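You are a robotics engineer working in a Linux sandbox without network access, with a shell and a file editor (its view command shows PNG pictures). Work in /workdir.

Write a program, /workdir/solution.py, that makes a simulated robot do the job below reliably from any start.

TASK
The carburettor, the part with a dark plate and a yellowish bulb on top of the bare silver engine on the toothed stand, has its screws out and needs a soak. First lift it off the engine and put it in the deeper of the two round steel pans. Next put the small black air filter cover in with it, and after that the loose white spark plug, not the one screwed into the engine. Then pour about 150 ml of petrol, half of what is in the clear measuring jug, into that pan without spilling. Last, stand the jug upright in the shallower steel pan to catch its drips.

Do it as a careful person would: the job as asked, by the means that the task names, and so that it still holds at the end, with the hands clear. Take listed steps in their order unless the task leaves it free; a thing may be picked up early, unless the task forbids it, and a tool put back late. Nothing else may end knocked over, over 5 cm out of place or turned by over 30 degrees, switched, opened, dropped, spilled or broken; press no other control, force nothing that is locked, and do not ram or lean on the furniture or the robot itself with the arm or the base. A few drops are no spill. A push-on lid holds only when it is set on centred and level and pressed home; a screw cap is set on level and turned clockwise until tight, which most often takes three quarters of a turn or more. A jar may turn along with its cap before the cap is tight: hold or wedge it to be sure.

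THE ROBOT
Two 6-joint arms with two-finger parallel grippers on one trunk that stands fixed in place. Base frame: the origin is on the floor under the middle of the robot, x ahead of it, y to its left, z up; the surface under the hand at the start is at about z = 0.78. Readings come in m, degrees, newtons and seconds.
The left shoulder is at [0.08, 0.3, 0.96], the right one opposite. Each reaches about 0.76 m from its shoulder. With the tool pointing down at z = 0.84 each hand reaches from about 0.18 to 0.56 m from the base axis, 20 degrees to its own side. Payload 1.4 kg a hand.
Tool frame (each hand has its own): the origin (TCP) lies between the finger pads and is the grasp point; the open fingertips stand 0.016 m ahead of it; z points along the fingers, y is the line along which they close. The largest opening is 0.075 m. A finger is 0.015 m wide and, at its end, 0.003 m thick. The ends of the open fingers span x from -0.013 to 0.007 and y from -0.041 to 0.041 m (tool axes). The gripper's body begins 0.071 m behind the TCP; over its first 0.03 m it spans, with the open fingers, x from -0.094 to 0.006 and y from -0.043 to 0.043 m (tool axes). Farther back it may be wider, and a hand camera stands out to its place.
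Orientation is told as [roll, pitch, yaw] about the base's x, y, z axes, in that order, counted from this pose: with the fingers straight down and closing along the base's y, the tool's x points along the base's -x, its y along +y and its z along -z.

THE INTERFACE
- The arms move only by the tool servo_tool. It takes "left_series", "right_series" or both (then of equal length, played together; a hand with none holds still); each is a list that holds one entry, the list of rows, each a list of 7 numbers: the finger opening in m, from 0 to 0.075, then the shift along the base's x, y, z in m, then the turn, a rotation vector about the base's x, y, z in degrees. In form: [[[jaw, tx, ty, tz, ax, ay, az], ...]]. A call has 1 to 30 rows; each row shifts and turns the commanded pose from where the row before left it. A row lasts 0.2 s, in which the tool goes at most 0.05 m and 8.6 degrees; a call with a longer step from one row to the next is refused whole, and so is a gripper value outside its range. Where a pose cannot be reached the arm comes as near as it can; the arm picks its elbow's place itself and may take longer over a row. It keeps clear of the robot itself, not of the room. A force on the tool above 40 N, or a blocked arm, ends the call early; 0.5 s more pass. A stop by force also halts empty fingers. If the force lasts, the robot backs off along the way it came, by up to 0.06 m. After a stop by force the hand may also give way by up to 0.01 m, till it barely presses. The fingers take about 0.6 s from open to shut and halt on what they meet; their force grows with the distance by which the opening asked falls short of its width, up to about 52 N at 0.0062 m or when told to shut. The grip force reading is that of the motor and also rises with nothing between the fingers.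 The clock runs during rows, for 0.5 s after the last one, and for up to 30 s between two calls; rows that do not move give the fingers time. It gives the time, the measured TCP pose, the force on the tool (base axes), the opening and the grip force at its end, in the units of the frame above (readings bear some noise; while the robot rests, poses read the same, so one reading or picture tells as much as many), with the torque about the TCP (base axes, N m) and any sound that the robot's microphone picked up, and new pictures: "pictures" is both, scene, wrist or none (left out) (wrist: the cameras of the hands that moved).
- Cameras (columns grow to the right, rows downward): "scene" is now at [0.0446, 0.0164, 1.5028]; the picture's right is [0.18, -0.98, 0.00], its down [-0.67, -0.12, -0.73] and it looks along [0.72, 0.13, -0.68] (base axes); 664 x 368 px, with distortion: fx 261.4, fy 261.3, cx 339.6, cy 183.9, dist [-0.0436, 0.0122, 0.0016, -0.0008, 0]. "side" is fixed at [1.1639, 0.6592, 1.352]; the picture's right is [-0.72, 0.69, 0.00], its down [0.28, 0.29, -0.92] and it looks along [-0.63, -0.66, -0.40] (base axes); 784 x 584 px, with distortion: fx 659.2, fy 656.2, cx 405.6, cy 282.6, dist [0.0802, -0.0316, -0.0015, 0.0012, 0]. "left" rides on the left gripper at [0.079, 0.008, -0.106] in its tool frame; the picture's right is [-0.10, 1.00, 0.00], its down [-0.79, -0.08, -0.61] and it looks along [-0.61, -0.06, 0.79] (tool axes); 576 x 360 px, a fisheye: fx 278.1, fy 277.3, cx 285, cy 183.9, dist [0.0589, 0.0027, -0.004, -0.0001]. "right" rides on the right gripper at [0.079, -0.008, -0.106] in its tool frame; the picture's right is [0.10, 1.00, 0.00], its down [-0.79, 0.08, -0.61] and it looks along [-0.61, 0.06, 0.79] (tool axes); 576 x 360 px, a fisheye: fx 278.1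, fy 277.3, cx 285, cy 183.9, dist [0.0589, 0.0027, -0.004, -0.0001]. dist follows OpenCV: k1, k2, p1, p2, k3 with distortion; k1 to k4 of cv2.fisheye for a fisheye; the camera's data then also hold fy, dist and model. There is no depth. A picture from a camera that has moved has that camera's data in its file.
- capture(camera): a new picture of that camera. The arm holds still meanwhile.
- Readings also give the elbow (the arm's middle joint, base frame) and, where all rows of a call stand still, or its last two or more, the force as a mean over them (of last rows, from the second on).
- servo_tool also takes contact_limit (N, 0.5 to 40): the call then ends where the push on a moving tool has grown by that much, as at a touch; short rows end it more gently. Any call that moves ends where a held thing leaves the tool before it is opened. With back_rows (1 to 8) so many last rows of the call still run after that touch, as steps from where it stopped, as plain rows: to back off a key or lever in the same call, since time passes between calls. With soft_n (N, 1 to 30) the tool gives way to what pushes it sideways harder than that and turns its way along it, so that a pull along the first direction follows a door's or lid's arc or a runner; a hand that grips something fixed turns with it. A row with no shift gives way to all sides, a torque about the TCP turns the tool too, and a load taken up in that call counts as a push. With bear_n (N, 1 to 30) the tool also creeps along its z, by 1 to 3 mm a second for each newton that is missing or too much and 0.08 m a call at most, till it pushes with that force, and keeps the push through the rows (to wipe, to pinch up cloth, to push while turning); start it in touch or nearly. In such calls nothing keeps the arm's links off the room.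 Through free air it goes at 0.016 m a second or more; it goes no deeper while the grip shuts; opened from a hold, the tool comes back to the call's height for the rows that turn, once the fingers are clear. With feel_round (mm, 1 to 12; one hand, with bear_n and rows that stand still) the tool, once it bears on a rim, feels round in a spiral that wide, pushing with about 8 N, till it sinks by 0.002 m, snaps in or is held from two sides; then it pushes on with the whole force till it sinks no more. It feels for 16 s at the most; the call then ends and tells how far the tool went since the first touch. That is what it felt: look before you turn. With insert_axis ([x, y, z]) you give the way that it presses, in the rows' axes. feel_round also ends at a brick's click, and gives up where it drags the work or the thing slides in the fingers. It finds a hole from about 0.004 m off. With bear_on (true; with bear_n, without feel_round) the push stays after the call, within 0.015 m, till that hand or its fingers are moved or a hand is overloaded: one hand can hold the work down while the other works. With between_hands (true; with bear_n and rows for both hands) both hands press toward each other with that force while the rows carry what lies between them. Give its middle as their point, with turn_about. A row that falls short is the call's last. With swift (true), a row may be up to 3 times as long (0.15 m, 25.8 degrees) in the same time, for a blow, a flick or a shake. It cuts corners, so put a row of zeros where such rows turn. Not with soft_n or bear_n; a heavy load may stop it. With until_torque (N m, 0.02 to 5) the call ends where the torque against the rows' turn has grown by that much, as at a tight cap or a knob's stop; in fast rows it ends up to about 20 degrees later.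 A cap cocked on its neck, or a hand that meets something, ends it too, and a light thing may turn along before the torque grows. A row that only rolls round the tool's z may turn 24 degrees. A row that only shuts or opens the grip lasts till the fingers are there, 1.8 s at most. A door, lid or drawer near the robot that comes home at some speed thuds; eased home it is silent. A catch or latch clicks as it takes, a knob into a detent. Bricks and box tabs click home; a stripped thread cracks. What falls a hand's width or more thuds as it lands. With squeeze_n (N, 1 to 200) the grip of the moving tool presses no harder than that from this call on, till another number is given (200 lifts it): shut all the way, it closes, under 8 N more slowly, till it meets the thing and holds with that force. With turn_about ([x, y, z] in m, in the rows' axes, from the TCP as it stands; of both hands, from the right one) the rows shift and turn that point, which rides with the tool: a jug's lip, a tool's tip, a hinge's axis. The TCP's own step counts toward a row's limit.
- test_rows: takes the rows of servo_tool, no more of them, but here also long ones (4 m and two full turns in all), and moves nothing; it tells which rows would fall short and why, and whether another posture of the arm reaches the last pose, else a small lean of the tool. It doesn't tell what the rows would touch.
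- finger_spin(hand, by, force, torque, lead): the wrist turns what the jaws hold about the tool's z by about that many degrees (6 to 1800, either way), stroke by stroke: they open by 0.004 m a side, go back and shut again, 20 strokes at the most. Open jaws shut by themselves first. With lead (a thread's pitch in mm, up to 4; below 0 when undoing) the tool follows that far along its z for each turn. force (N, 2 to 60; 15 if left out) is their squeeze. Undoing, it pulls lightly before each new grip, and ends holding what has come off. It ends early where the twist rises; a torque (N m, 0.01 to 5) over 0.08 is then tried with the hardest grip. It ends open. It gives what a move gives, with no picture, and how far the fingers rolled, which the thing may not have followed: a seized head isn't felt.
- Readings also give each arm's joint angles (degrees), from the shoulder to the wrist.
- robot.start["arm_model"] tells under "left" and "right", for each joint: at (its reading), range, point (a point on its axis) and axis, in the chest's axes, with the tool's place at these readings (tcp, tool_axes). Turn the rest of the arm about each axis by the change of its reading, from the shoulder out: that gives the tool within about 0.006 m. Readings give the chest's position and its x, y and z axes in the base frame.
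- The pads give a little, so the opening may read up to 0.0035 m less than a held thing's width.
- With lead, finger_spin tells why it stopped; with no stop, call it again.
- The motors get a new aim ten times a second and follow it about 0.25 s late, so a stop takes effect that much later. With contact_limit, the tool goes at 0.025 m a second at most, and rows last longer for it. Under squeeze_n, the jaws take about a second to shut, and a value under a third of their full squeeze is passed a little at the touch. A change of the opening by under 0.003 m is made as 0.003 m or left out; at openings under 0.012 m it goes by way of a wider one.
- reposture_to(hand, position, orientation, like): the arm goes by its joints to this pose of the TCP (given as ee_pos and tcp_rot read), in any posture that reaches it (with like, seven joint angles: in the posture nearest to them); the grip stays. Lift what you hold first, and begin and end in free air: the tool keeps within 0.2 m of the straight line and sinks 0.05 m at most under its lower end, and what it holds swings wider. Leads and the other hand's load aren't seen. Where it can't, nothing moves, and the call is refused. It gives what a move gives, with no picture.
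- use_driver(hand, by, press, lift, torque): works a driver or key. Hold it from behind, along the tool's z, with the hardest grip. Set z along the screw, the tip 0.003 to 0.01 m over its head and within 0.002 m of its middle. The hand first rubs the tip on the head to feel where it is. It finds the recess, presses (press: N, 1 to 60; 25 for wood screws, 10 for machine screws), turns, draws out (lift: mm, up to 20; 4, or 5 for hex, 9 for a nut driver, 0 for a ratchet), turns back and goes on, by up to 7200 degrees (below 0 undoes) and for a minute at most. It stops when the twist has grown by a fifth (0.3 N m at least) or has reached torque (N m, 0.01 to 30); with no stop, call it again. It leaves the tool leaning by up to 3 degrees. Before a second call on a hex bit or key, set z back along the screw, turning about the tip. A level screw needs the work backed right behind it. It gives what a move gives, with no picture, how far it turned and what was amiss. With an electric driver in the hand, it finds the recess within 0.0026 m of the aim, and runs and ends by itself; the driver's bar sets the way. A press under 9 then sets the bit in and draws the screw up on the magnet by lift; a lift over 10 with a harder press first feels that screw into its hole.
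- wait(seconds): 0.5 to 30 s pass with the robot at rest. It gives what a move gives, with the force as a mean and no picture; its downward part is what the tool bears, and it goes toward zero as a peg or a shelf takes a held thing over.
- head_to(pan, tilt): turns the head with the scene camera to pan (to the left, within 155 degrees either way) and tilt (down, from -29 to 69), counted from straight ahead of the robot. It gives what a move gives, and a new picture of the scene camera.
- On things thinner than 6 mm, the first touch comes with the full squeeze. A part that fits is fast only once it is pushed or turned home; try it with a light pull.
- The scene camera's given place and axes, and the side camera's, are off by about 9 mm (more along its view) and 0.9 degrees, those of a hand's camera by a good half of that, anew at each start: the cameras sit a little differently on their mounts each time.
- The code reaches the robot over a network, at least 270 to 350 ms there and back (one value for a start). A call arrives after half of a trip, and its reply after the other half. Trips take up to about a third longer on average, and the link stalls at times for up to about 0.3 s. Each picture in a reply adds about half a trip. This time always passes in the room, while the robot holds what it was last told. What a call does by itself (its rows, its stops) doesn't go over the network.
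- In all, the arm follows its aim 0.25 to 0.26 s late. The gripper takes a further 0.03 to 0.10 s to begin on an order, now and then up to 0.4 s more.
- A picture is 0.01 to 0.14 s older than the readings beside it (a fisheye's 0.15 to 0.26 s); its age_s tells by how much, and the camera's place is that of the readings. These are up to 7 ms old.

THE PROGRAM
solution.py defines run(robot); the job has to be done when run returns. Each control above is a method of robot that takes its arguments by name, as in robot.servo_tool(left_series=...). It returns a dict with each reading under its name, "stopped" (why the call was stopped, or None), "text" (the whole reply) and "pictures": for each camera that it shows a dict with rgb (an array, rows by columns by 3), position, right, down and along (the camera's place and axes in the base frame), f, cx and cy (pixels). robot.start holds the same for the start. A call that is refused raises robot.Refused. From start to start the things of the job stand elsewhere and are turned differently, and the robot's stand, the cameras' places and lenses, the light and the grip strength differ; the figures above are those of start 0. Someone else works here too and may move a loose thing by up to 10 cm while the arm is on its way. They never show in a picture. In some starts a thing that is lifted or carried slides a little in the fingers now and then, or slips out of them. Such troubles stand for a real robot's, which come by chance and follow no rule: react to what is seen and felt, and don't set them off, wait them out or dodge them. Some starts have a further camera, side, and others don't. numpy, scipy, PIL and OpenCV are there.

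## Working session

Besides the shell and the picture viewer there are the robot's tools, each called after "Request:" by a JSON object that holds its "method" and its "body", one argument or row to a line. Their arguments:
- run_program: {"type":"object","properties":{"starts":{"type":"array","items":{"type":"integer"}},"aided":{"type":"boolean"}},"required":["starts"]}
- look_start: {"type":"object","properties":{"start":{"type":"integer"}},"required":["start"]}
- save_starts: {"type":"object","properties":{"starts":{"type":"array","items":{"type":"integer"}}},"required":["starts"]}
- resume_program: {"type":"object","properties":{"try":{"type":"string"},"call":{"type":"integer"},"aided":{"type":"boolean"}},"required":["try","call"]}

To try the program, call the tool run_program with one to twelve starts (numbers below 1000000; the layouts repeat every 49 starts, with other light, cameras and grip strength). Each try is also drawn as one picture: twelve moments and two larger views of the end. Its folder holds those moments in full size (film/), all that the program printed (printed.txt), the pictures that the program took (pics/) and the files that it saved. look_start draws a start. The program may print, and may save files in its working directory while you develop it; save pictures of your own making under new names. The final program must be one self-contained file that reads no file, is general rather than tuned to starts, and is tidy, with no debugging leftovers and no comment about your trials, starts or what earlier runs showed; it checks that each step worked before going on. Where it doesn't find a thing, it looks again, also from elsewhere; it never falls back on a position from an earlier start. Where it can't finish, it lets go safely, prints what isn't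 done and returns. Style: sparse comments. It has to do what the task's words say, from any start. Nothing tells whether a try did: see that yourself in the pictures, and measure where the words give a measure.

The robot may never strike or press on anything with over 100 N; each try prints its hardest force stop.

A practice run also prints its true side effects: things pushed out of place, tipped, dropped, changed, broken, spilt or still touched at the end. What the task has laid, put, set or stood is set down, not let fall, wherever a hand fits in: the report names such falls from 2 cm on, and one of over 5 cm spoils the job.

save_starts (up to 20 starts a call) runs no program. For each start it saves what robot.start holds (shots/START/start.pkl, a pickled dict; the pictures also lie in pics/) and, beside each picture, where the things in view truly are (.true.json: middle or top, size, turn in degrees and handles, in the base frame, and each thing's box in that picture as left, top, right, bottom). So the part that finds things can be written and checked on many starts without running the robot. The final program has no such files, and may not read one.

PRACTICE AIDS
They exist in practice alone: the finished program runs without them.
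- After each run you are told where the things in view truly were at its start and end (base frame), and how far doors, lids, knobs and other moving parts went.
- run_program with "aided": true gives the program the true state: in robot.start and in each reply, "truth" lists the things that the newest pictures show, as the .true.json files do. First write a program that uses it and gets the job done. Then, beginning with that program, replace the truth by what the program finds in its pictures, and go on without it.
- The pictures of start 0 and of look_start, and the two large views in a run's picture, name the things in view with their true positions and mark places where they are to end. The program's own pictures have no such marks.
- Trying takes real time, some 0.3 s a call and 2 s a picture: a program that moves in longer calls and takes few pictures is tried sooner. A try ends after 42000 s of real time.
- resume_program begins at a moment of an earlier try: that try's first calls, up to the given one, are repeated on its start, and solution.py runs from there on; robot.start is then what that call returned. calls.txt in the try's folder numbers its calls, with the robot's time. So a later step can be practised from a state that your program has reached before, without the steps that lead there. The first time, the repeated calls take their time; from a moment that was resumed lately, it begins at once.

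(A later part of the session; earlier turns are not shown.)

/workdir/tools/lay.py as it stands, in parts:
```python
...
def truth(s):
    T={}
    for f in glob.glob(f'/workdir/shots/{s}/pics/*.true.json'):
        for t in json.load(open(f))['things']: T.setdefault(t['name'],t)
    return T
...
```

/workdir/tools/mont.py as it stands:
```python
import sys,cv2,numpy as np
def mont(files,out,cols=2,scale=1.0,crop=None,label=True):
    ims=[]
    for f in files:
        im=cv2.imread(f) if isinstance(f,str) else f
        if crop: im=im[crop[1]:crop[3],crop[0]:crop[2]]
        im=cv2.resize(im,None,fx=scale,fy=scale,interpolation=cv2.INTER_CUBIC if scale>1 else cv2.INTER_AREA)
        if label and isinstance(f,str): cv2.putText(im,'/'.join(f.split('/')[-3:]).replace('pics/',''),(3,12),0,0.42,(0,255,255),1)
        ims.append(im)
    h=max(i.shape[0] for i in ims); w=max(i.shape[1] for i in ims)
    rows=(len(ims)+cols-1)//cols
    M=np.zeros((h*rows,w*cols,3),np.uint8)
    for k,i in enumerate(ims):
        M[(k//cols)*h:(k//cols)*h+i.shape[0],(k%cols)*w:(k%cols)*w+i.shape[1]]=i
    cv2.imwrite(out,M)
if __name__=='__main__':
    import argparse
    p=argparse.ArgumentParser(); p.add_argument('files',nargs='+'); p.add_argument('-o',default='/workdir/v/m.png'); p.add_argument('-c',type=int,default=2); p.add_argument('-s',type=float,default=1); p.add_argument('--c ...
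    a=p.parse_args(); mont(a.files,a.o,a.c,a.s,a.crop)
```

View /workdir/v/a.png

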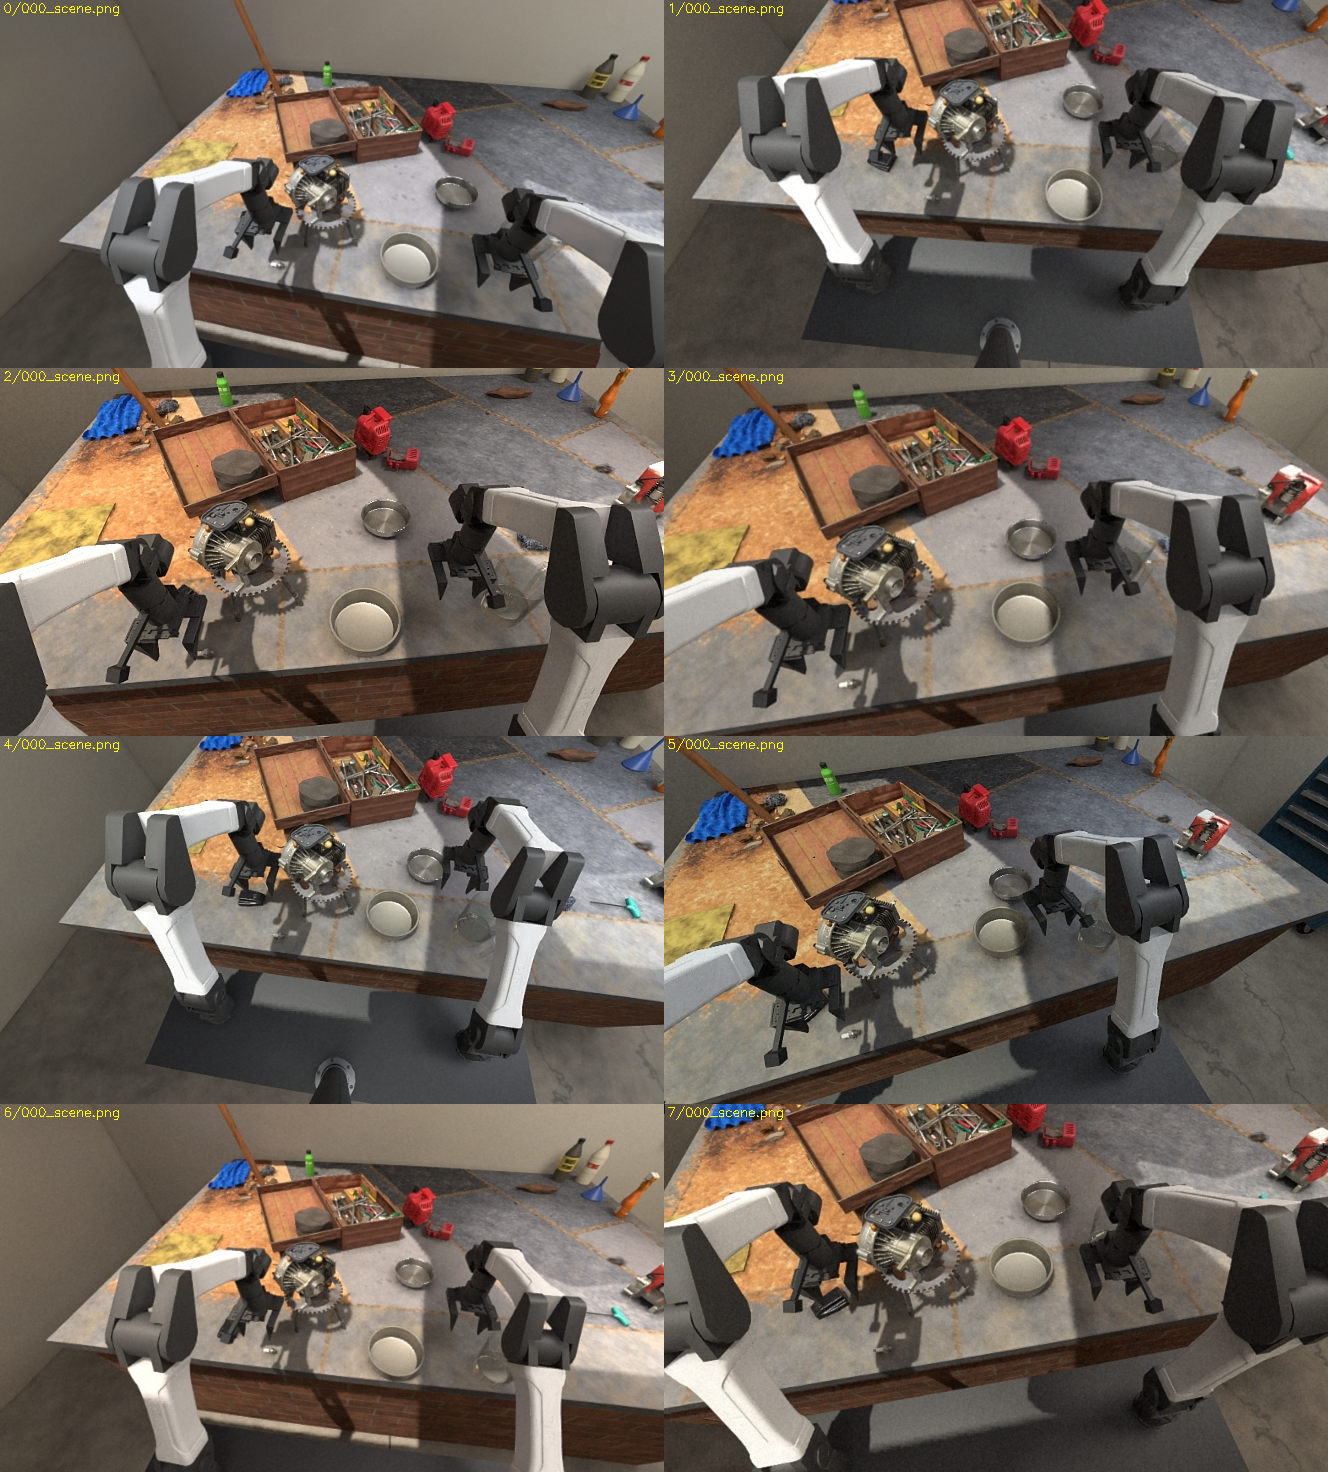

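View /workdir/v/b.png

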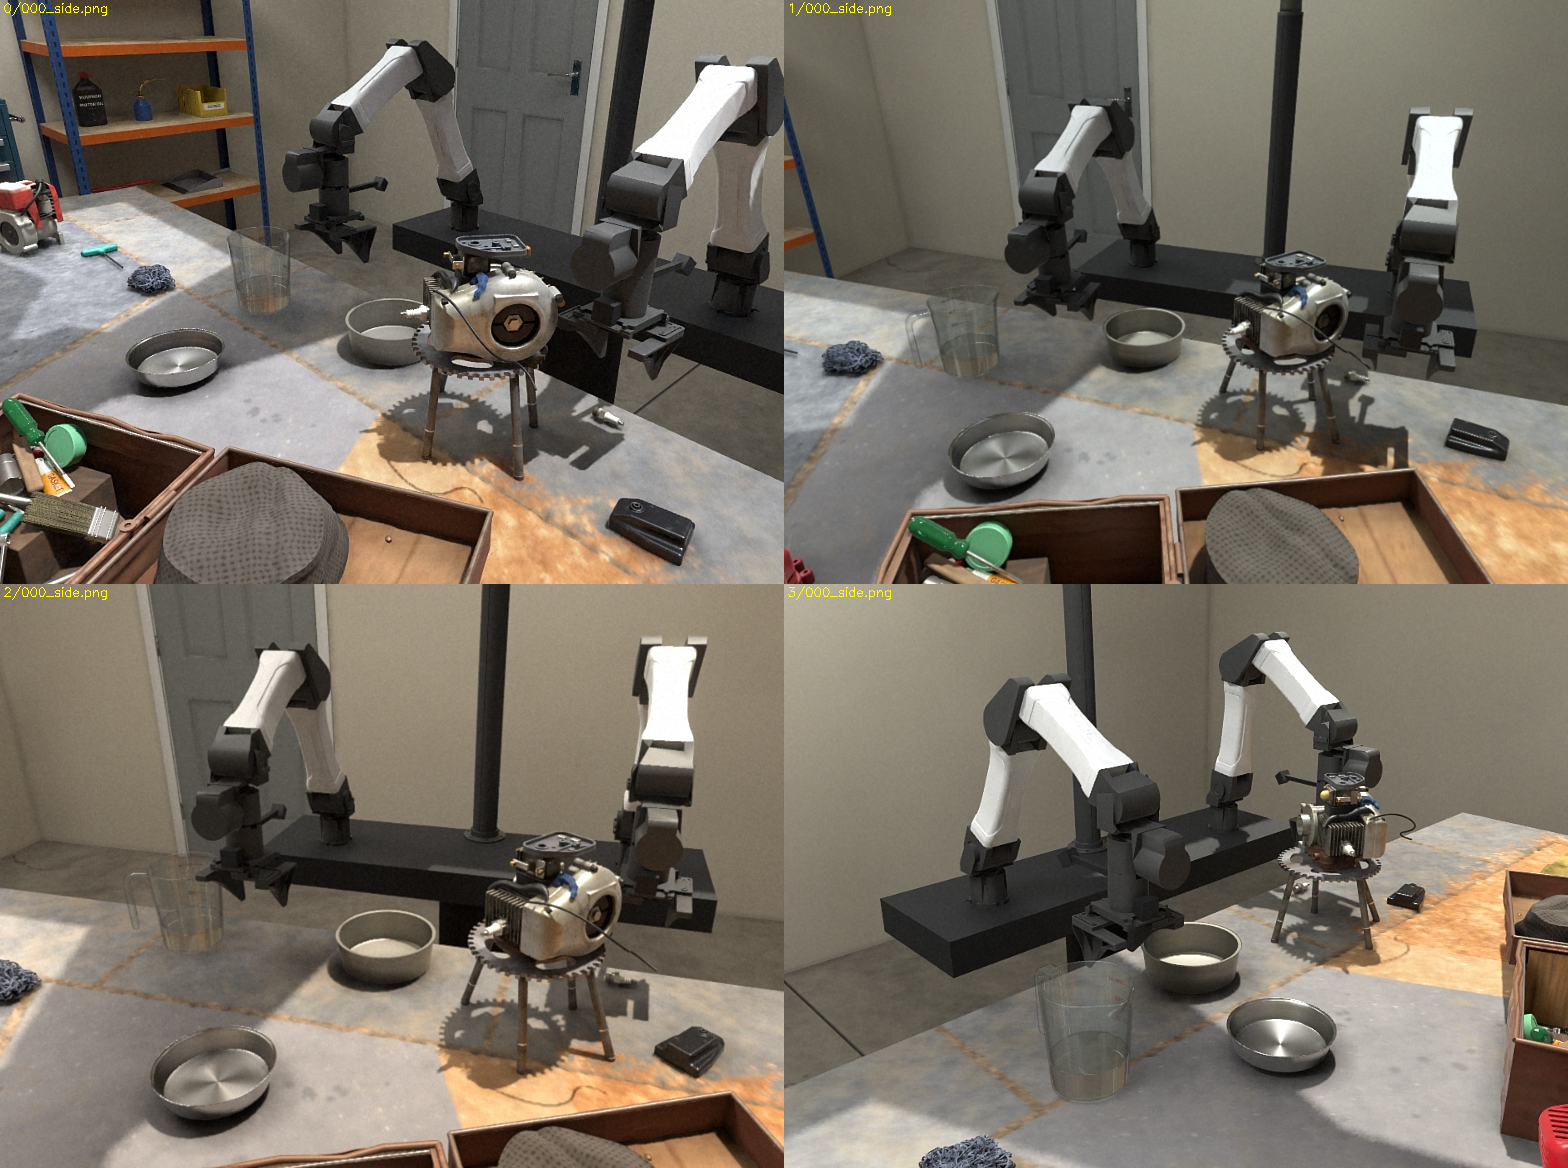

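```bash
cd /workdir; mkdir -p src exp; cat > src/a_geom.py <<'E'
import math
import time

import cv2
import numpy as np
from scipy import ndimage, optimize
from scipy.spatial.transform import Rotation

UP = np.array([0.0, 0.0, 1.0])
DOWN_POSE = np.diag([-1.0, 1.0, -1.0])


def unit(v):
    v = np.asarray(v, float)
    return v / max(np.linalg.norm(v), 1e-12)


def rot(vec):
    return cv2.Rodrigues(np.asarray(vec, float).reshape(3, 1))[0]


def rotvec(R):
    return Rotation.from_matrix(R).as_rotvec()


def rot_z(deg):
    return rot(UP * math.radians(deg))


def heading(deg):
    return np.array([math.cos(math.radians(deg)), math.sin(math.radians(deg)), 0.0])


def bearing(v):
    return math.degrees(math.atan2(v[1], v[0]))


def wrap(deg, period=360.0):
    return (deg + period / 2) % period - period / 2


def pose(R=np.eye(3), p=(0, 0, 0)):
    T = np.eye(4)
    T[:3, :3], T[:3, 3] = R, p
    return T


def inv(T):
    return pose(T[:3, :3].T, -T[:3, :3].T @ T[:3, 3])


def apply(T, pts):
    return np.asarray(pts, float) @ T[:3, :3].T + T[:3, 3]


def shifted(T, d):
    return pose(T[:3, :3], T[:3, 3] + d)


def blend(A, B, s):
    return pose(rot(s * rotvec(B[:3, :3] @ A[:3, :3].T)) @ A[:3, :3], A[:3, 3] + s * (B[:3, 3] - A[:3, 3]))


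def gap(A, B):
    """Distance (m) and angle (degrees) between two poses."""
    return (float(np.linalg.norm(A[:3, 3] - B[:3, 3])),
            math.degrees(np.linalg.norm(rotvec(B[:3, :3] @ A[:3, :3].T))))


def tool_axes(azimuth, lean=0.0, roll=0.0):
    """Fingers lean from straight down towards the azimuth, then roll about themselves."""
    return rot_z(azimuth) @ rot([0, -math.radians(lean), 0]) @ DOWN_POSE @ rot_z(roll)


class Kinematics:
    """One arm's chain, from the model that the robot reports."""

    JOINTS = [0, 1, 3, 4, 5, 6]

    def __init__(self, model, chest):
        j = self.JOINTS
        self.at = np.radians(model["at"])[j]
        self.low, self.high = np.radians(model["range"])[j].T
        self.points = apply(chest, np.array(model["point"])[j])
        self.axes = np.array([unit(a) for a in np.array(model["axis"])[j] @ chest[:3, :3].T])
        axes = Rotation.from_matrix(np.array(model["tool_axes"]).T).as_matrix()
        self.home = chest @ pose(axes, model["tcp"])

    def chain(self, q):
        R, t = np.eye(3), np.zeros(3)
        points, axes = np.empty((6, 3)), np.empty((6, 3))
        for i in range(6):
            points[i], axes[i] = R @ self.points[i] + t, R @ self.axes[i]
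            R = R @ rot(self.axes[i] * (q[i] - self.at[i]))
            t = points[i] - R @ self.points[i]
        return pose(R, t) @ self.home, points, axes

    def forward(self, q):
        return self.chain(q)[0]

    def solve(self, T, q):
        q = np.array(q, float)
        for _ in range(40):
            now, points, axes = self.chain(q)
            err = np.r_[T[:3, 3] - now[:3, 3], 0.3 * cv2.Rodrigues(T[:3, :3] @ now[:3, :3].T)[0].ravel()]
            if np.abs(err).max() < 2e-4:
                return q
            J = np.vstack([np.cross(axes, now[:3, 3] - points).T, 0.3 * axes.T])
            step = J.T @ np.linalg.solve(J @ J.T + 1e-5 * np.eye(6), err)
            q = np.clip(q + step * min(1.0, 0.4 / np.abs(step).max()), self.low, self.high)
        return None


class View:
    """A picture with its camera; pose maps camera axes (right, down, along) to the base frame."""

    def __init__(self, picture):
        self.rgb = np.asarray(picture["rgb"], np.uint8)
        self.h, self.w = self.rgb.shape[:2]
        axes = np.array([picture["right"], picture["down"], picture["along"]]).T
        self.pose = pose(Rotation.from_matrix(axes).as_matrix(), picture["position"])
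        self.told = self.pose.copy()
        self.f = np.array([picture["f"], picture.get("fy", picture["f"])])
        self.c = np.array([picture["cx"], picture["cy"]])
        self.dist = np.r_[np.asarray(picture.get("dist", []), float), np.zeros(5)][:5]
        self.fisheye = picture.get("model") == "fisheye"

    @property
    def eye(self):
        return self.pose[:3, 3]

    def _bend(self, x, y):
        k1, k2, p1, p2, k3 = self.dist
        r2 = np.minimum(x * x + y * y, 4.0)
        g = 1 + r2 * (k1 + r2 * (k2 + r2 * k3))
        return x * g + 2 * p1 * x * y + p2 * (r2 + 2 * x * x), y * g + p1 * (r2 + 2 * y * y) + 2 * p2 * x * y

    def _swell(self, a):
        k, a2 = self.dist, a * a
        return 1 + a2 * (k[0] + a2 * (k[1] + a2 * (k[2] + a2 * k[3])))

    def pixels(self, local):
        x, y, z = local[..., 0], local[..., 1], local[..., 2]
        if self.fisheye:
            r = np.maximum(np.hypot(x, y), 1e-9)
            a = np.minimum(np.arctan2(r, z), 1.6)
            s = a * self._swell(a) / r
            x, y = x * s, y * s
        else:
            z = np.maximum(z, 1e-4)
            x, y = self._bend(x / z, y / z)
        return np.stack([x, y], -1) * self.f + self.c

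    def project(self, pts, T=None):
        T = self.pose if T is None else T
        return self.pixels((np.asarray(pts, float) - T[:3, 3]) @ T[:3, :3])

    def local_rays(self, px):
        d = (np.asarray(px, float) - self.c) / self.f
        u, v = d[..., 0], d[..., 1]
        if self.fisheye:
            r = np.maximum(np.hypot(u, v), 1e-9)
            a = r
            for _ in range(8):
                a = r / self._swell(a)
            return np.stack([u * np.sin(a) / r, v * np.sin(a) / r, np.cos(a)], -1)
        x, y = u, v
        for _ in range(10):
            bx, by = self._bend(x, y)
            x, y = x + u - bx, y + v - by
        rays = np.stack([x, y, np.ones_like(x)], -1)
        return rays / np.linalg.norm(rays, axis=-1, keepdims=True)

    def rays(self, px):
        return self.local_rays(px) @ self.pose[:3, :3].T

    def at_height(self, px, z):
        d = self.rays(px)
        return self.eye + d * ((z - self.eye[2]) / np.minimum(d[..., 2], -1e-3))[..., None]

    def inside(self, px, margin=2):
        return ((px[..., 0] > margin) & (px[..., 0] < self.w - 1 - margin)
                & (px[..., 1] > margin) & (px[..., 1] < self.h - 1 - margin))
E
cat > exp/common.py <<'E'
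import pickle
LOG=[]
class Rig:
    def __init__(s,robot):
        s.r=robot; st=robot.start; s.last=st; LOG.append(('start',{},st))
        chest=pose(np.array(st['chest axes']).T,st['chest position'])
        am=st.get('arm_model') or pickle.load(open('/workdir/shots/0/start.pkl','rb'))['arm_model']
        s.k={h:Kinematics(am[h],chest) for h in('left','right')}
        s.cmd={h:s.read(h) for h in s.k}; s.jaw={h:st[h+'_width'] for h in s.k}
        s.truth={}
        s.upd(st)
    def upd(s,o):
        for t in o.get('truth',[]) or []:
            if isinstance(t,dict) and 'name' in t: s.truth[t['name']]=t
    def read(s,h):
        o=s.last
        return pose(Rotation.from_euler('xyz',o[h+'_tcp_rot'],degrees=True).as_matrix()@DOWN_POSE,o[h+'_ee_pos'])
    def q(s,h): return np.radians(s.last[h+'_joint angles'])[Kinematics.JOINTS]
    def call(s,name,**kw):
        o=getattr(s.r,name)(**kw); LOG.append((name,kw,o)); s.upd(o)
        if 'left_ee_pos' in o: s.last=o
        return o
    def rows(s,h,Ts,jaw=None,step=0.035,turn=7):
        if jaw is not None: s.jaw[h]=jaw
        rows=[]; A=s.cmd[h]
        for B in Ts:
            d,a=gap(A,B); n=max(1,int(math.ceil(max(d/step,a/turn))))
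            r=[s.jaw[h]]+list((B[:3,3]-A[:3,3])/n)+list(np.degrees(rotvec(B[:3,:3]@A[:3,:3].T))/n)
            rows+=[[float(x) for x in r]]*n; A=B
        s.cmd[h]=A
        return rows
    def go(s,h,*Ts,jaw=None,step=0.035,turn=7,hold=0,pictures=None,quiet=False,**kw):
        rows=s.rows(h,Ts,jaw,step,turn)+[[s.jaw[h],0,0,0,0,0,0]]*hold
        while rows:
            part,rows=rows[:30],rows[30:]
            k=dict(kw); k[h+'_series']=[part]
            if pictures and not rows: k['pictures']=pictures
            o=s.call('servo_tool',**k)
            if o['stopped']:
                print('  STOP',o['stopped']); s.cmd[h]=s.read(h); break
        T=s.read(h); C=s.cmd[h]
        if not quiet: print(len(LOG)-1,h,'t',o['time'],'at',T[:3,3].round(4),'off mm',((T-C)[:3,3]*1e3).round(1),'deg',np.degrees(rotvec(T[:3,:3]@C[:3,:3].T)).round(1),'F',o[h+'_contact_force'],'w',o[h+'_width'],o[h+'_grip_force'],'q',np.degrees(s.q(h)).round(0))
        return o
    def joint_go(s,h,T,**kw):
        k=s.k[h]; q0=k.solve(s.cmd[h],s.q(h)); q1=k.solve(T,q0) if q0 is not None else None
        if q1 is None:
            q1=k.solve(T,k.at)
        if q1 is None or q0 is None: print('no ik',T[:3,3]); return None
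        n=max(1,int(np.abs(q1-q0).max()/0.1))
        return s.go(h,*[k.forward(q0+(q1-q0)*(i+1)/n) for i in range(n)],**kw)
def save():
    pickle.dump(LOG,open('log.pkl','wb'))
def run(robot):
    try: main(Rig(robot))
    finally: save()
E
cat > tools/mkexp.sh <<'E'
#!/bin/bash
cd /workdir; cat src/a_geom.py exp/common.py exp/$1.py > solution.py
E
chmod +x tools/mkexp.sh
cat > exp/e1.py <<'E'
def main(g):
    print(type(g.r.start.get('truth')), str(g.r.start.get('truth'))[:300])
    print([a for a in dir(g.r) if not a.startswith('_')])
    for h,sg in(('left',1),('right',-1)):
        g.go(h,shifted(g.cmd[h],[0,0,0.0]),hold=1)
        g.go(h,shifted(g.cmd[h],[0,0,0.0]),hold=1)
        g.go(h,shifted(g.cmd[h],[0,0,0.13]))
        g.go(h,shifted(g.cmd[h],[0,0,0.0]),hold=1)
        g.go(h,shifted(g.cmd[h],[0,0,0.0]),hold=1)
        o=g.go(h,pose(tool_axes(sg*60,10),[0.2,sg*0.52,1.05]),pictures='wrist')
    print(o['text']); print(o.keys())
    o=g.call('head_to',pan=0,tilt=52); print(o['text'])
    g.call('head_to',pan=-25,tilt=50)
    g.call('head_to',pan=25,tilt=50)
    o=g.call('capture',camera='side'); print(o['text'], o.keys())
    T=g.truth
    c=np.array(T['carburettor']['centre'])
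    h='left'
    g.joint_go(h,pose(tool_axes(0,45),[0.36,0.33,1.2]))
    for az,lean,back,up in[(-35,45,0.06,0.08),(-35,50,0.03,0.05),(-10,50,0.04,0.06),(-55,50,0.04,0.06),(-35,70,0.08,0.05),(-35,30,0.08,0.06)]:
        g.joint_go(h,pose(tool_axes(az,lean),c-heading(az)*back+UP*up),pictures='wrist')
    g.joint_go(h,pose(tool_axes(0,20),[0.36,0.36,1.1]))
    c=np.array(T['air filter cover']['centre'])
    for az,lean,back,up in[(15,20,0.03,0.12),(15,0,0.03,0.06),(15,30,0.03,0.06),(-30,10,0.03,0.06)]:
        g.joint_go(h,pose(tool_axes(az,lean),c-heading(az)*back+UP*up),pictures='wrist')
    g.joint_go(h,pose(tool_axes(0,0),[0.36,0.36,0.95]))
    c=np.array(T['new spark plug']['centre'])
    for az,lean,back,up in[(0,0,0.03,0.1),(0,0,0.02,0.05)]:
        g.joint_go(h,pose(tool_axes(az,lean),c-heading(az)*back+UP*up),pictures='wrist')
    h='right'
    c=np.array(T['measuring jug']['centre'])
    for az,lean,back,up in[(-15,20,0.06,0.2),(-15,10,0.06,0.12),(-15,40,0.12,0.1),(-15,55,0.13,0.06)]:
        g.joint_go(h,pose(tool_axes(az,lean),c-heading(az)*back+UP*up),pictures='wrist')
    g.joint_go(h,pose(tool_axes(0,10),[0.38,-0.28,1.0]))
    c=np.array(T['steel wash tin']['centre'])
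    for az,lean,back,up in[(25,0,0.06,0.15),(25,10,0.04,0.08)]:
        g.joint_go(h,pose(tool_axes(az,lean),c-heading(az)*back+UP*up),pictures='wrist')
    g.joint_go(h,pose(tool_axes(10,30),[0.55,-0.2,1.0]))
    c=np.array(T['screw dish']['centre'])
    for az,lean,back,up in[(5,45,0.14,0.14)]:
        g.joint_go(h,pose(tool_axes(az,lean),c-heading(az)*back+UP*up),pictures='both')
E
tools/mkexp.sh e1
```

```text
(no output)
```

Request:
{"method": "run_program", "body": {
  "starts": [0],
  "aided": true
}}

```text
start 0: the program ran to its end; ended at 83 s after 38 calls; force stops 0; side effects: none; picture: runs/003_start0/film.png
truly, at the start (base frame, m): carburettor middle [0.562, 0.174, 1.049], turned -125.0 degrees; steel wash tin middle [0.472, -0.097, 0.809], turned 101.0 degrees; air filter cover middle [0.556, 0.428, 0.793], turned 12.0 degrees; new spark plug middle [0.4, 0.284, 0.789], turned -90.0 degrees; measuring jug middle [0.541, -0.415, 0.852], turned -93.0 degrees; screw dish middle [0.785, -0.272, 0.801], turned -14.0 degrees; starter cup middle [0.541, 0.187, 0.982], turned to 0.0 degrees (shut 0.0, open 360.0); sprocket engine stand middle [0.557, 0.165, 0.85], turned -90.0 degrees; bare engine middle [0.556, 0.18, 0.985], turned -125.0 degrees; choke lever middle [0.533, 0.198, 1.059], turned to 0.0 degrees (shut 0.0, open 40.0); intake block middle [0.567, 0.159, 1.021], turned -125.0 degrees; stop switch wire middle [0.639, 0.237, 0.992]; primer bulb middle [0.549, 0.133, 1.046], slid to -0.0 (shut 0.0, open 0.006); throttle lever middle [0.581, 0.138, 1.046], turned to -0.0 degrees (shut 0.0, open 60.0); spark plug middle [0.621, 0.113, 0.97], turned -125.0 degrees; oily cotton rag middle [0.662, -0.638, 0.794]
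truly, at the end (base frame, m): carburettor middle [0.562, 0.174, 1.049], turned -125.0 degrees; steel wash tin middle [0.472, -0.097, 0.809], turned 101.0 degrees; air filter cover middle [0.556, 0.428, 0.793], turned 12.0 degrees; new spark plug middle [0.4, 0.284, 0.789], turned -90.0 degrees; measuring jug middle [0.541, -0.415, 0.852], turned -93.0 degrees; screw dish middle [0.785, -0.272, 0.801], turned -14.0 degrees; sprocket engine stand middle [0.557, 0.165, 0.85], turned -90.0 degrees; starter cup middle [0.541, 0.187, 0.982], turned to 0.0 degrees (shut 0.0, open 360.0); bare engine middle [0.556, 0.18, 0.985], turned -125.0 degrees; choke lever middle [0.533, 0.198, 1.059], turned to 0.0 degrees (shut 0.0, open 40.0); intake block middle [0.567, 0.159, 1.021], turned -125.0 degrees; stop switch wire middle [0.639, 0.237, 0.992]; primer bulb middle [0.549, 0.133, 1.046], slid to -0.0 (shut 0.0, open 0.006); spark plug middle [0.621, 0.113, 0.97], turned -125.0 degrees; throttle lever middle [0.581, 0.138, 1.046], turned to -0.0 degrees (shut 0.0, open 60.0); oily cotton rag middle [0.662, -0.638, 0.794]
truly, parts that move: starter cup turns from 0 (shut) to 360 (open) degrees: 0 at the start, 0 to 0 on the way, 0 at the end; choke lever turns from 0 (shut) to 40 (open) degrees: 0 at the start, 0 to 0 on the way, 0 at the end; primer bulb slides from 0 (shut) to 6 (open) mm: -0 at the start, -0 to -0 on the way, -0 at the end; throttle lever turns from 0 (shut) to 60 (open) degrees: -0 at the start, -0 to -0 on the way, -0 at the end
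 0.21988611 1.109     ]
23 left t 45.2 at [0.3597 0.3578 1.0879] off mm [ -0.3  -2.2 -12.1] deg [-0.1 -0.8 -0.2] F [0.9, -0.6, 0.6] w 0.075 0.0 q [-12.   3.  76.  80.  86. -11.]
24 left t 48.5 at [0.5221 0.4161 0.9028] off mm [ -4.9  -4.1 -10.2] deg [-0.4  0.1 -0.7] F [-7.3, -1.4, -1.5] w 0.075 0.0 q [-14.  39.  70.  52.  90.   0.]
no ik [0.52702223 0.42023543 0.853     ]
25 left t 50.7 at [0.5281 0.4181 0.8365] off mm [  1.1  -2.1 -16.5] deg [-0.3  0.7 -0.1] F [9.6, 1.8, -1.2] w 0.075 0.0 q [-14.  36.  93.  22.  90.   1.]
26 left t 53.9 at [0.5305 0.4416 0.8455] off mm [ 0.5 -1.4 -7.5] deg [ 0.2 -0.8  0.1] F [4.4, 0.8, 0.9] w 0.075 0.0 q [-16.  55.  53.  64.  83. -45.]
27 left t 56.4 at [0.3625 0.3559 0.9378] off mm [  2.5  -4.1 -12.2] deg [-0.5 -0.8 -0.2] F [7.1, 2.6, 2.5] w 0.075 0.1 q [ -9.  17.  94.  68.  89. -10.]
28 left t 58.3 at [0.3703 0.2827 0.8802] off mm [ 0.3 -1.3 -8.8] deg [-0.4 -0.6  0.1] F [-5.5, 1.0, -0.7] w 0.075 0.1 q [  3.  21. 103.  56.  90.   3.]
29 left t 59.7 at [0.38   0.2822 0.8326] off mm [ 0.  -1.8 -6.4] deg [-0.4 -0.8  0.2] F [1.3, -0.2, 2.8] w 0.075 0.3 q [  3.  27. 106.  47.  90.   3.]
30 right t 63.6 at [ 0.48   -0.4002  1.0463] off mm [-3.  -0.7 -5.7] deg [ 0.1 -0.2  0.1] F [7.0, -2.4, 4.5] w 0.075 0.0 q [-13.  32.  48.  80.  90.   2.]
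31 right t 65.2 at [ 0.4795 -0.3999  0.9706] off mm [-3.5 -0.4 -1.4] deg [-0.1 -0.7  0. ] F [-3.2, 0.5, 0.2] w 0.075 0.1 q [-14.  38.  55.  76.  90.   2.]
32 right t 68.5 at [ 0.4235 -0.385   0.9453] off mm [-1.6 -1.1 -6.7] deg [0.1 0.1 0.2] F [6.0, -2.1, 2.3] w 0.075 0.1 q [-13.  -2. 121.  21.  91.   2.]
33 right t 70.5 at [ 0.4142 -0.3809  0.9062] off mm [-1.2  0.5 -5.8] deg [0.2 0.4 0.2] F [4.3, -1.7, 0.1] w 0.075 0.1 q [-12.  -8. 146. -12.  92.   2.]
34 right t 74.4 at [ 0.3769 -0.2824  0.9948] off mm [-3.1 -2.4 -5.2] deg [-0.3 -0.7 -0.3] F [-4.5, -1.1, -2.5] w 0.075 0.1 q [ 3. 10. 90. 70. 91.  3.]
35 right t 76.7 at [ 0.4175 -0.1251  0.9567] off mm [-0.1 -2.7 -2.3] deg [ 0.1 -0.3 -0.3] F [-2.8, -2.3, -2.0] w 0.075 0.0 q [26. 40. 55. 84. 90.  1.]
36 right t 78.7 at [ 0.4356 -0.1137  0.8801] off mm [-0.1  0.2 -8.9] deg [-0.3  0.5 -0.2] F [7.1, 2.6, 0.8] w 0.075 0.0 q [26. 36. 79. 56. 90.  2.]
37 right t 80.9 at [ 0.5461 -0.1994  0.9887] off mm [ -3.9   0.6 -11.3] deg [-0.   0.6  0. ] F [8.1, 0.9, 2.5] w 0.075 0.0 q [12. 34. 60. 56. 91.  2.]
38 right t 82.9 at [ 0.6431 -0.2824  0.9426] off mm [-2.4  1.8  1.6] deg [ 0.1 -0.9 -0.4] F [-4.4, -0.7, 1.3] w 0.075 0.1 q [ 1. 40. 68. 26. 88. -2.]
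```

```bash
cd /workdir; ls runs/003_start0 runs/003_start0/pics | head -120; head -c 7000 runs/003_start0/printed.txt
```

```text
runs/003_start0:
calls.txt
film
film.png
log.pkl
pics
printed.txt
solution.py

runs/003_start0/pics:
000_left.json
000_left.png
000_right.json
000_right.png
000_scene.json
000_scene.png
000_side.json
000_side.png
007_left.json
007_left.png
015_right.json
015_right.png
016_scene.json
016_scene.png
017_scene.json
017_scene.png
018_scene.json
018_scene.png
019_side.json
019_side.png
021_left.json
021_left.png
023_left.json
023_left.png
024_left.json
024_left.png
025_left.json
025_left.png
027_left.json
027_left.png
030_left.json
030_left.png
031_left.json
031_left.png
033_left.json
033_left.png
036_left.json
036_left.png
037_left.json
037_left.png
038_right.json
038_right.png
040_right.json
040_right.png
041_right.json
041_right.png
042_right.json
042_right.png
045_right.json
045_right.png
047_right.json
047_right.png
049_right.json
049_right.png
049_scene.json
049_scene.png
<class 'list'> [{'name': 'carburettor', 'centre': [0.562, 0.174, 1.049], 'size': [0.069, 0.089, 0.037], 'yaw': -125.0, 'tilt': 0, 'foot_top_z': [1.031, 1.068]}, {'name': 'steel wash tin', 'centre': [0.472, -0.097, 0.809], 'size': [0.166, 0.162, 0.059], 'yaw': 101.0, 'tilt': 0, 'foot_top_z': [0.78, 0.839]}, {'name'
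['Refused', 'start']
1 left t 1.2 at [0.3928 0.2972 0.8906] off mm [-0.1 -0.2  0. ] deg [0. 0. 0.] F [-0.4, -0.4, 0.6] w 0.075 0.0 q [ 0. 26. 93. 62. 90. -0.]
2 left t 2.4 at [0.3928 0.2972 0.8906] off mm [-0.1 -0.2  0. ] deg [0. 0. 0.] F [0.5, 0.3, 0.2] w 0.075 0.1 q [ 0. 26. 93. 62. 90. -0.]
3 left t 4.1 at [0.3894 0.2978 1.0053] off mm [ -3.5   0.4 -15.3] deg [ 0.   0.3 -0. ] F [4.8, 0.2, 2.1] w 0.075 0.2 q [ 0. 25. 69. 88. 90. -0.]
4 left t 5.4 at [0.3894 0.2974 1.0053] off mm [ -3.5   0.  -15.3] deg [ 0.   0.3 -0. ] F [1.4, -0.5, -0.1] w 0.075 0.2 q [ 0. 25. 69. 88. 90. -0.]
5 left t 6.7 at [0.3894 0.2974 1.0053] off mm [ -3.5   0.  -15.3] deg [ 0.   0.3 -0. ] F [1.2, 0.4, -0.6] w 0.075 0.1 q [ 0. 25. 69. 88. 90. -0.]
6 left t 9.6 at [0.1998 0.5175 1.0378] off mm [ -0.2  -2.5 -12.2] deg [0.1 0.2 0.3] F [-1.9, -5.8, -5.4] w 0.075 0.1 q [-57.  -1.  92.  80.  91.   3.]
7 right t 11.0 at [ 0.394  -0.2996  0.8854] off mm [0.  0.2 0. ] deg [0. 0. 0.] F [-1.0, -0.2, 0.2] w 0.075 0.0 q [ 0. 27. 93. 61. 90. -0.]
8 right t 12.2 at [ 0.394  -0.2996  0.8854] off mm [0.  0.2 0. ] deg [0. 0. 0.] F [-0.1, -1.5, 0.2] w 0.075 0.2 q [ 0. 27. 93. 61. 90. -0.]
9 right t 13.9 at [ 0.3936 -0.3005  1.0064] off mm [-0.4 -0.7 -9. ] deg [-0.   0.2 -0.1] F [-3.8, 0.9, -2.5] w 0.075 0.1 q [ 0. 25. 68. 88. 90. -0.]
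10 right t 15.1 at [ 0.3936 -0.3005  1.0064] off mm [-0.4 -0.7 -9. ] deg [-0.   0.1 -0. ] F [-2.6, 0.2, -1.5] w 0.075 0.0 q [ 0. 25. 68. 88. 90. -0.]
11 right t 16.4 at [ 0.3936 -0.3005  1.0064] off mm [-0.4 -0.7 -9. ] deg [-0.   0.1 -0. ] F [-1.9, 0.8, -1.8] w 0.075 0.1 q [ 0. 25. 68. 88. 90. -0.]
12 right t 19.1 at [ 0.1974 -0.516   1.044 ] off mm [-2.6  4.  -6. ] deg [-0.2  0.4 -0.3] F [-0.6, 2.8, -1.8] w 0.075 0.0 q [-57.  -1.  90.  81.  91.   3.]
time: 19.1
left_ee_pos: [0.1999, 0.5174, 1.0377]
left_tcp_rot: [0.1, -10.0, 60.3]
left_contact_force: [-1.6, -2.6, -2.2]
left_ft_torque: [-0.02, 0.07, 0.04]
left_width: 0.075
left_grip_force: 0.1
left_joint angles: [-57.3, -1.1, 0.0, 91.6, 79.6, 90.7, 2.9]
left_elbow: [0.068, 0.3121, 1.224]
right_ee_pos: [0.1974, -0.516, 1.044]
right_tcp_rot: [-0.5, -10.0, -60.2]
right_contact_force: [-0.6, 2.8, -1.8]
right_ft_torque: [0.01, 0.08, -0.03]
right_width: 0.075
right_grip_force: 0.0
right_joint angles: [-57.4, -1.3, 0.0, 90.2, 81.1, 90.9, 2.8]
right_elbow: [0.068, -0.312, 1.2242]
right joints allow a turn about the tool's z of: [120.0, -130.0]
chest position: [-0.0001, 0.0001, 0.96]
chest axes: [[1.0, 0.0, 0.0], [0.0, 1.0, 0.0], [0.0, 0.0, 1.0]]
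head pan, tilt: [10.2, 43.2]
dict_keys(['stopped', 'text', 'time', 'left_ee_pos', 'left_tcp_rot', 'left_contact_force', 'left_ft_torque', 'left_width', 'left_grip_force', 'left_joint angles', 'left_elbow', 'right_ee_pos', 'right_tcp_rot', 'right_contact_force', 'right_ft_torque', 'right_width', 'right_grip_force', 'right_joint angles', 'right_elbow', "right joints allow a turn about the tool's z of", 'chest position', 'chest axes', 'head pan, tilt', 'truth', 'pictures'])
time: 20.7
left_ee_pos: [0.1999, 0.5174, 1.0377]
left_tcp_rot: [0.1, -10.0, 60.3]
left_contact_force: [-1.2, -3.6, -3.5]
left_ft_torque: [0.02, 0.06, 0.03]
left_width: 0.075
left_grip_force: 0.1
left_joint angles: [-57.3, -1.1, 0.0, 91.6, 79.6, 90.7, 2.9]
left_elbow: [0.068, 0.3121, 1.224]
right_ee_pos: [0.1973, -0.5161, 1.044]
right_tcp_rot: [-0.5, -10.0, -60.2]
right_contact_force: [-1.4, 2.9, -2.1]
right_ft_torque: [-0.01, 0.07, -0.05]
right_width: 0.075
right_grip_force: 0.1
right_joint angles: [-57.4, -1.3, 0.0, 90.2, 81.1, 91.0, 2.8]
right_elbow: [0.068, -0.312, 1.2242]
chest position: [-0.0001, 0.0001, 0.96]
chest axes: [[1.0, 0.0, 0.0], [0.0, 1.0, 0.0], [0.0, 0.0, 1.0]]
head pan, tilt: [0.0, 52.0]
taken dict_keys(['stopped', 'text', 'taken', 'truth', 'pictures'])
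17 left t 29.5 at [0.3584 0.3323 1.1828] off mm [ -1.6   2.3 -17.2] deg [-0.4  1.   0.4] F [-3.1, 1.9, -6.8] w 0.075 0.0 q [ -9. -10.  72.  74.  84.  -6.]
18 left t 32.5 at [0.5087 0.2083 1.1171] off mm [ -4.1  -0.1 -11.9] deg [0.  0.  0.8] F [3.2, 0.7, 3.4] w 0.075 0.1 q [  6.  19.  59.  61.  71. -20.]
19 left t 34.1 at [0.538  0.1939 1.0855] off mm [  0.7   2.7 -13.3] deg [0.3 0.  0.4] F [7.8, 1.3, 5.9] w 0.075 0.1 q [  7.  18.  70.  45.  70. -19.]
20 left t 35.9 at [0.5226 0.1814 1.0927] off mm [ -0.    0.5 -16.3] deg [ 0.   0.4 -0.4] F [0.9, -0.3, -0.4] w 0.075 0.1 q [15. 13. 76. 42. 94.  3.]
21 left t 38.6 at [0.5377 0.2058 1.1003] off mm [-1.3 -1.  -8.6] deg [-0.2 -0.9  0.5] F [-6.7, -1.2, -4.7] w 0.075 0.0 q [  2.  28.  50.  64.  52. -40.]
22 left t 41.8 at [0.4965 0.2177 1.0858] off mm [  0.1  -2.2 -13.3] deg [-0.1  0.2 -0.7] F [6.5, -0.4, 3.8] w 0.075 0.0 q [  0.  -4. 110.   8.  57. -14.]
no ik [0.49646784 0.21988611 1.109     ]
23 left t 45.2 at [0.3597 0.3578 1.0879] off mm [ -0.3  -2.2 -12.1] deg [-0.1 -0.8 -0.2] F [0.9, -0.6, 0.6] w 0.075 0.0 q [-12.   3.  76.  80.  86. -11.]
24 left t 48.5 at [0.5221 0.4161 0.9028] off mm [ -4.9  -4.1 -10.2] deg [-0.4  0.1 -0.7] F [-7.3, -1.4, -1.5] w 0.075 0.0 q [-14.  39.  70.  52.  90.   0.]
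no ik [0.52702223 0.42023543 0.853     ]
25 left t 50.7 at [0.5281 0.4181 0.8365] off mm [  1.1  -2.1 -16.5] deg [-0.3  0.7 -0.1] F [9.6, 1.8, -1.2] w 0.075 0.0 q [-14.  36.  93.  22.  90.   1.]
26 left t 53.9 at [0.5305 0.4416 0.8455] off mm [ 0.5 -1.4 -7.5] deg [ 0.2 -0.8  0.1] F [4.4, 0.8, 0.9] w 0.075 0.0 q [-16.  55.  53.  64.  83. -45.]
27 left t 56.4 at [0.3625 0.3559 0.9378] off mm [  2.5  -4.1 -12.2] deg [-0.5 -0.8 -0.2] F [7.1, 2.6, 2.5] w 0.075 0.1 q [ -9.  17.  94.  68.  89. -10.]
28 left t 58.3 at [0.3703 0.2827 0.8802] off mm [ 0.3 -1.3 -8.8] deg [-0.4 -0.6  0.1] F [-5.5, 1.0, -0.7] w 0.075 0.1 q [  3.  21. 103.  56.  90.   3.]
29 left t 59.7 at [0.38   0.2822 0.8326] off mm [ 0.  -1.8 -6.4] deg [-0.4 -0.8  0.2] F [1.3, -0.2, 2.8] w 0.075 0.3 q [  3.  27. 106.  47.  90.   3.]
30 right t 63.6 at [ 0.48   -0.4002  1.0463] off mm [-3.  -0.7 -5.7] deg [ 0.1 -0.2  0.1] F [7.0, -2.4, 4.5] w 0.075 0.0 q [-13.  32.  48.  80.  90.   2.]
31 right t 65.2 at [ 0.4795 -0.3999  0.9706] off mm [-3.5 -0.4 -1.4] deg [-0.1 -0.7  0. ] F [-3.2, 0.5, 0.2] w 0.075 0.1 q [-14.  38.  55.  76.  90.   2.]
32 right t 68.5 at [ 0.4235 -0.385   0.9453] off mm [-1.6 -1.1 -6.7] deg [0.1 0.1 0.2] F [6.0, -2.1, 2.3] w 0.075 0.1 q [-13.  -2. 121.  21.  91.   2.]
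33 right t 70.5 at [ 0.4142 -0.3809  0.9062] off mm [-1.2  0.5 -5.8] deg [0.2 0.4 0.2] F [4.3, -1.7, 0.1] w 0.075 0.1 q [-12.  -8. 146. -12.  92.   2.]
34 right t 74.4 at [ 0.3769 -0.2824  0.9948] off mm [-3.1 -2.4 -5.2] deg [-0.3 -0.7 -0.3] F [-4.5, -1.1, -2.5] w 0.075 0.1 q [ 3. 10. 90. 70. 91.  3.]
35 right t 76.7 at [ 0.4175 -0.1251  0.9567] off mm [-0.1 -2.7 -2.3] deg [ 0.1
```

```bash
cd /workdir; R=runs/003_start0/pics; python3 tools/mont.py $R/0{23,24,25,27}_left.png -o v/a.png -s 1.5; python3 tools/mont.py $R/0{38,40,41,42}_right.png -o v/b.png -s 1.5;  python3 tools/mont.py $R/0{16,17}_scene.png -o v/c.png -s 2 -c 1
```

```text
(no output)
```

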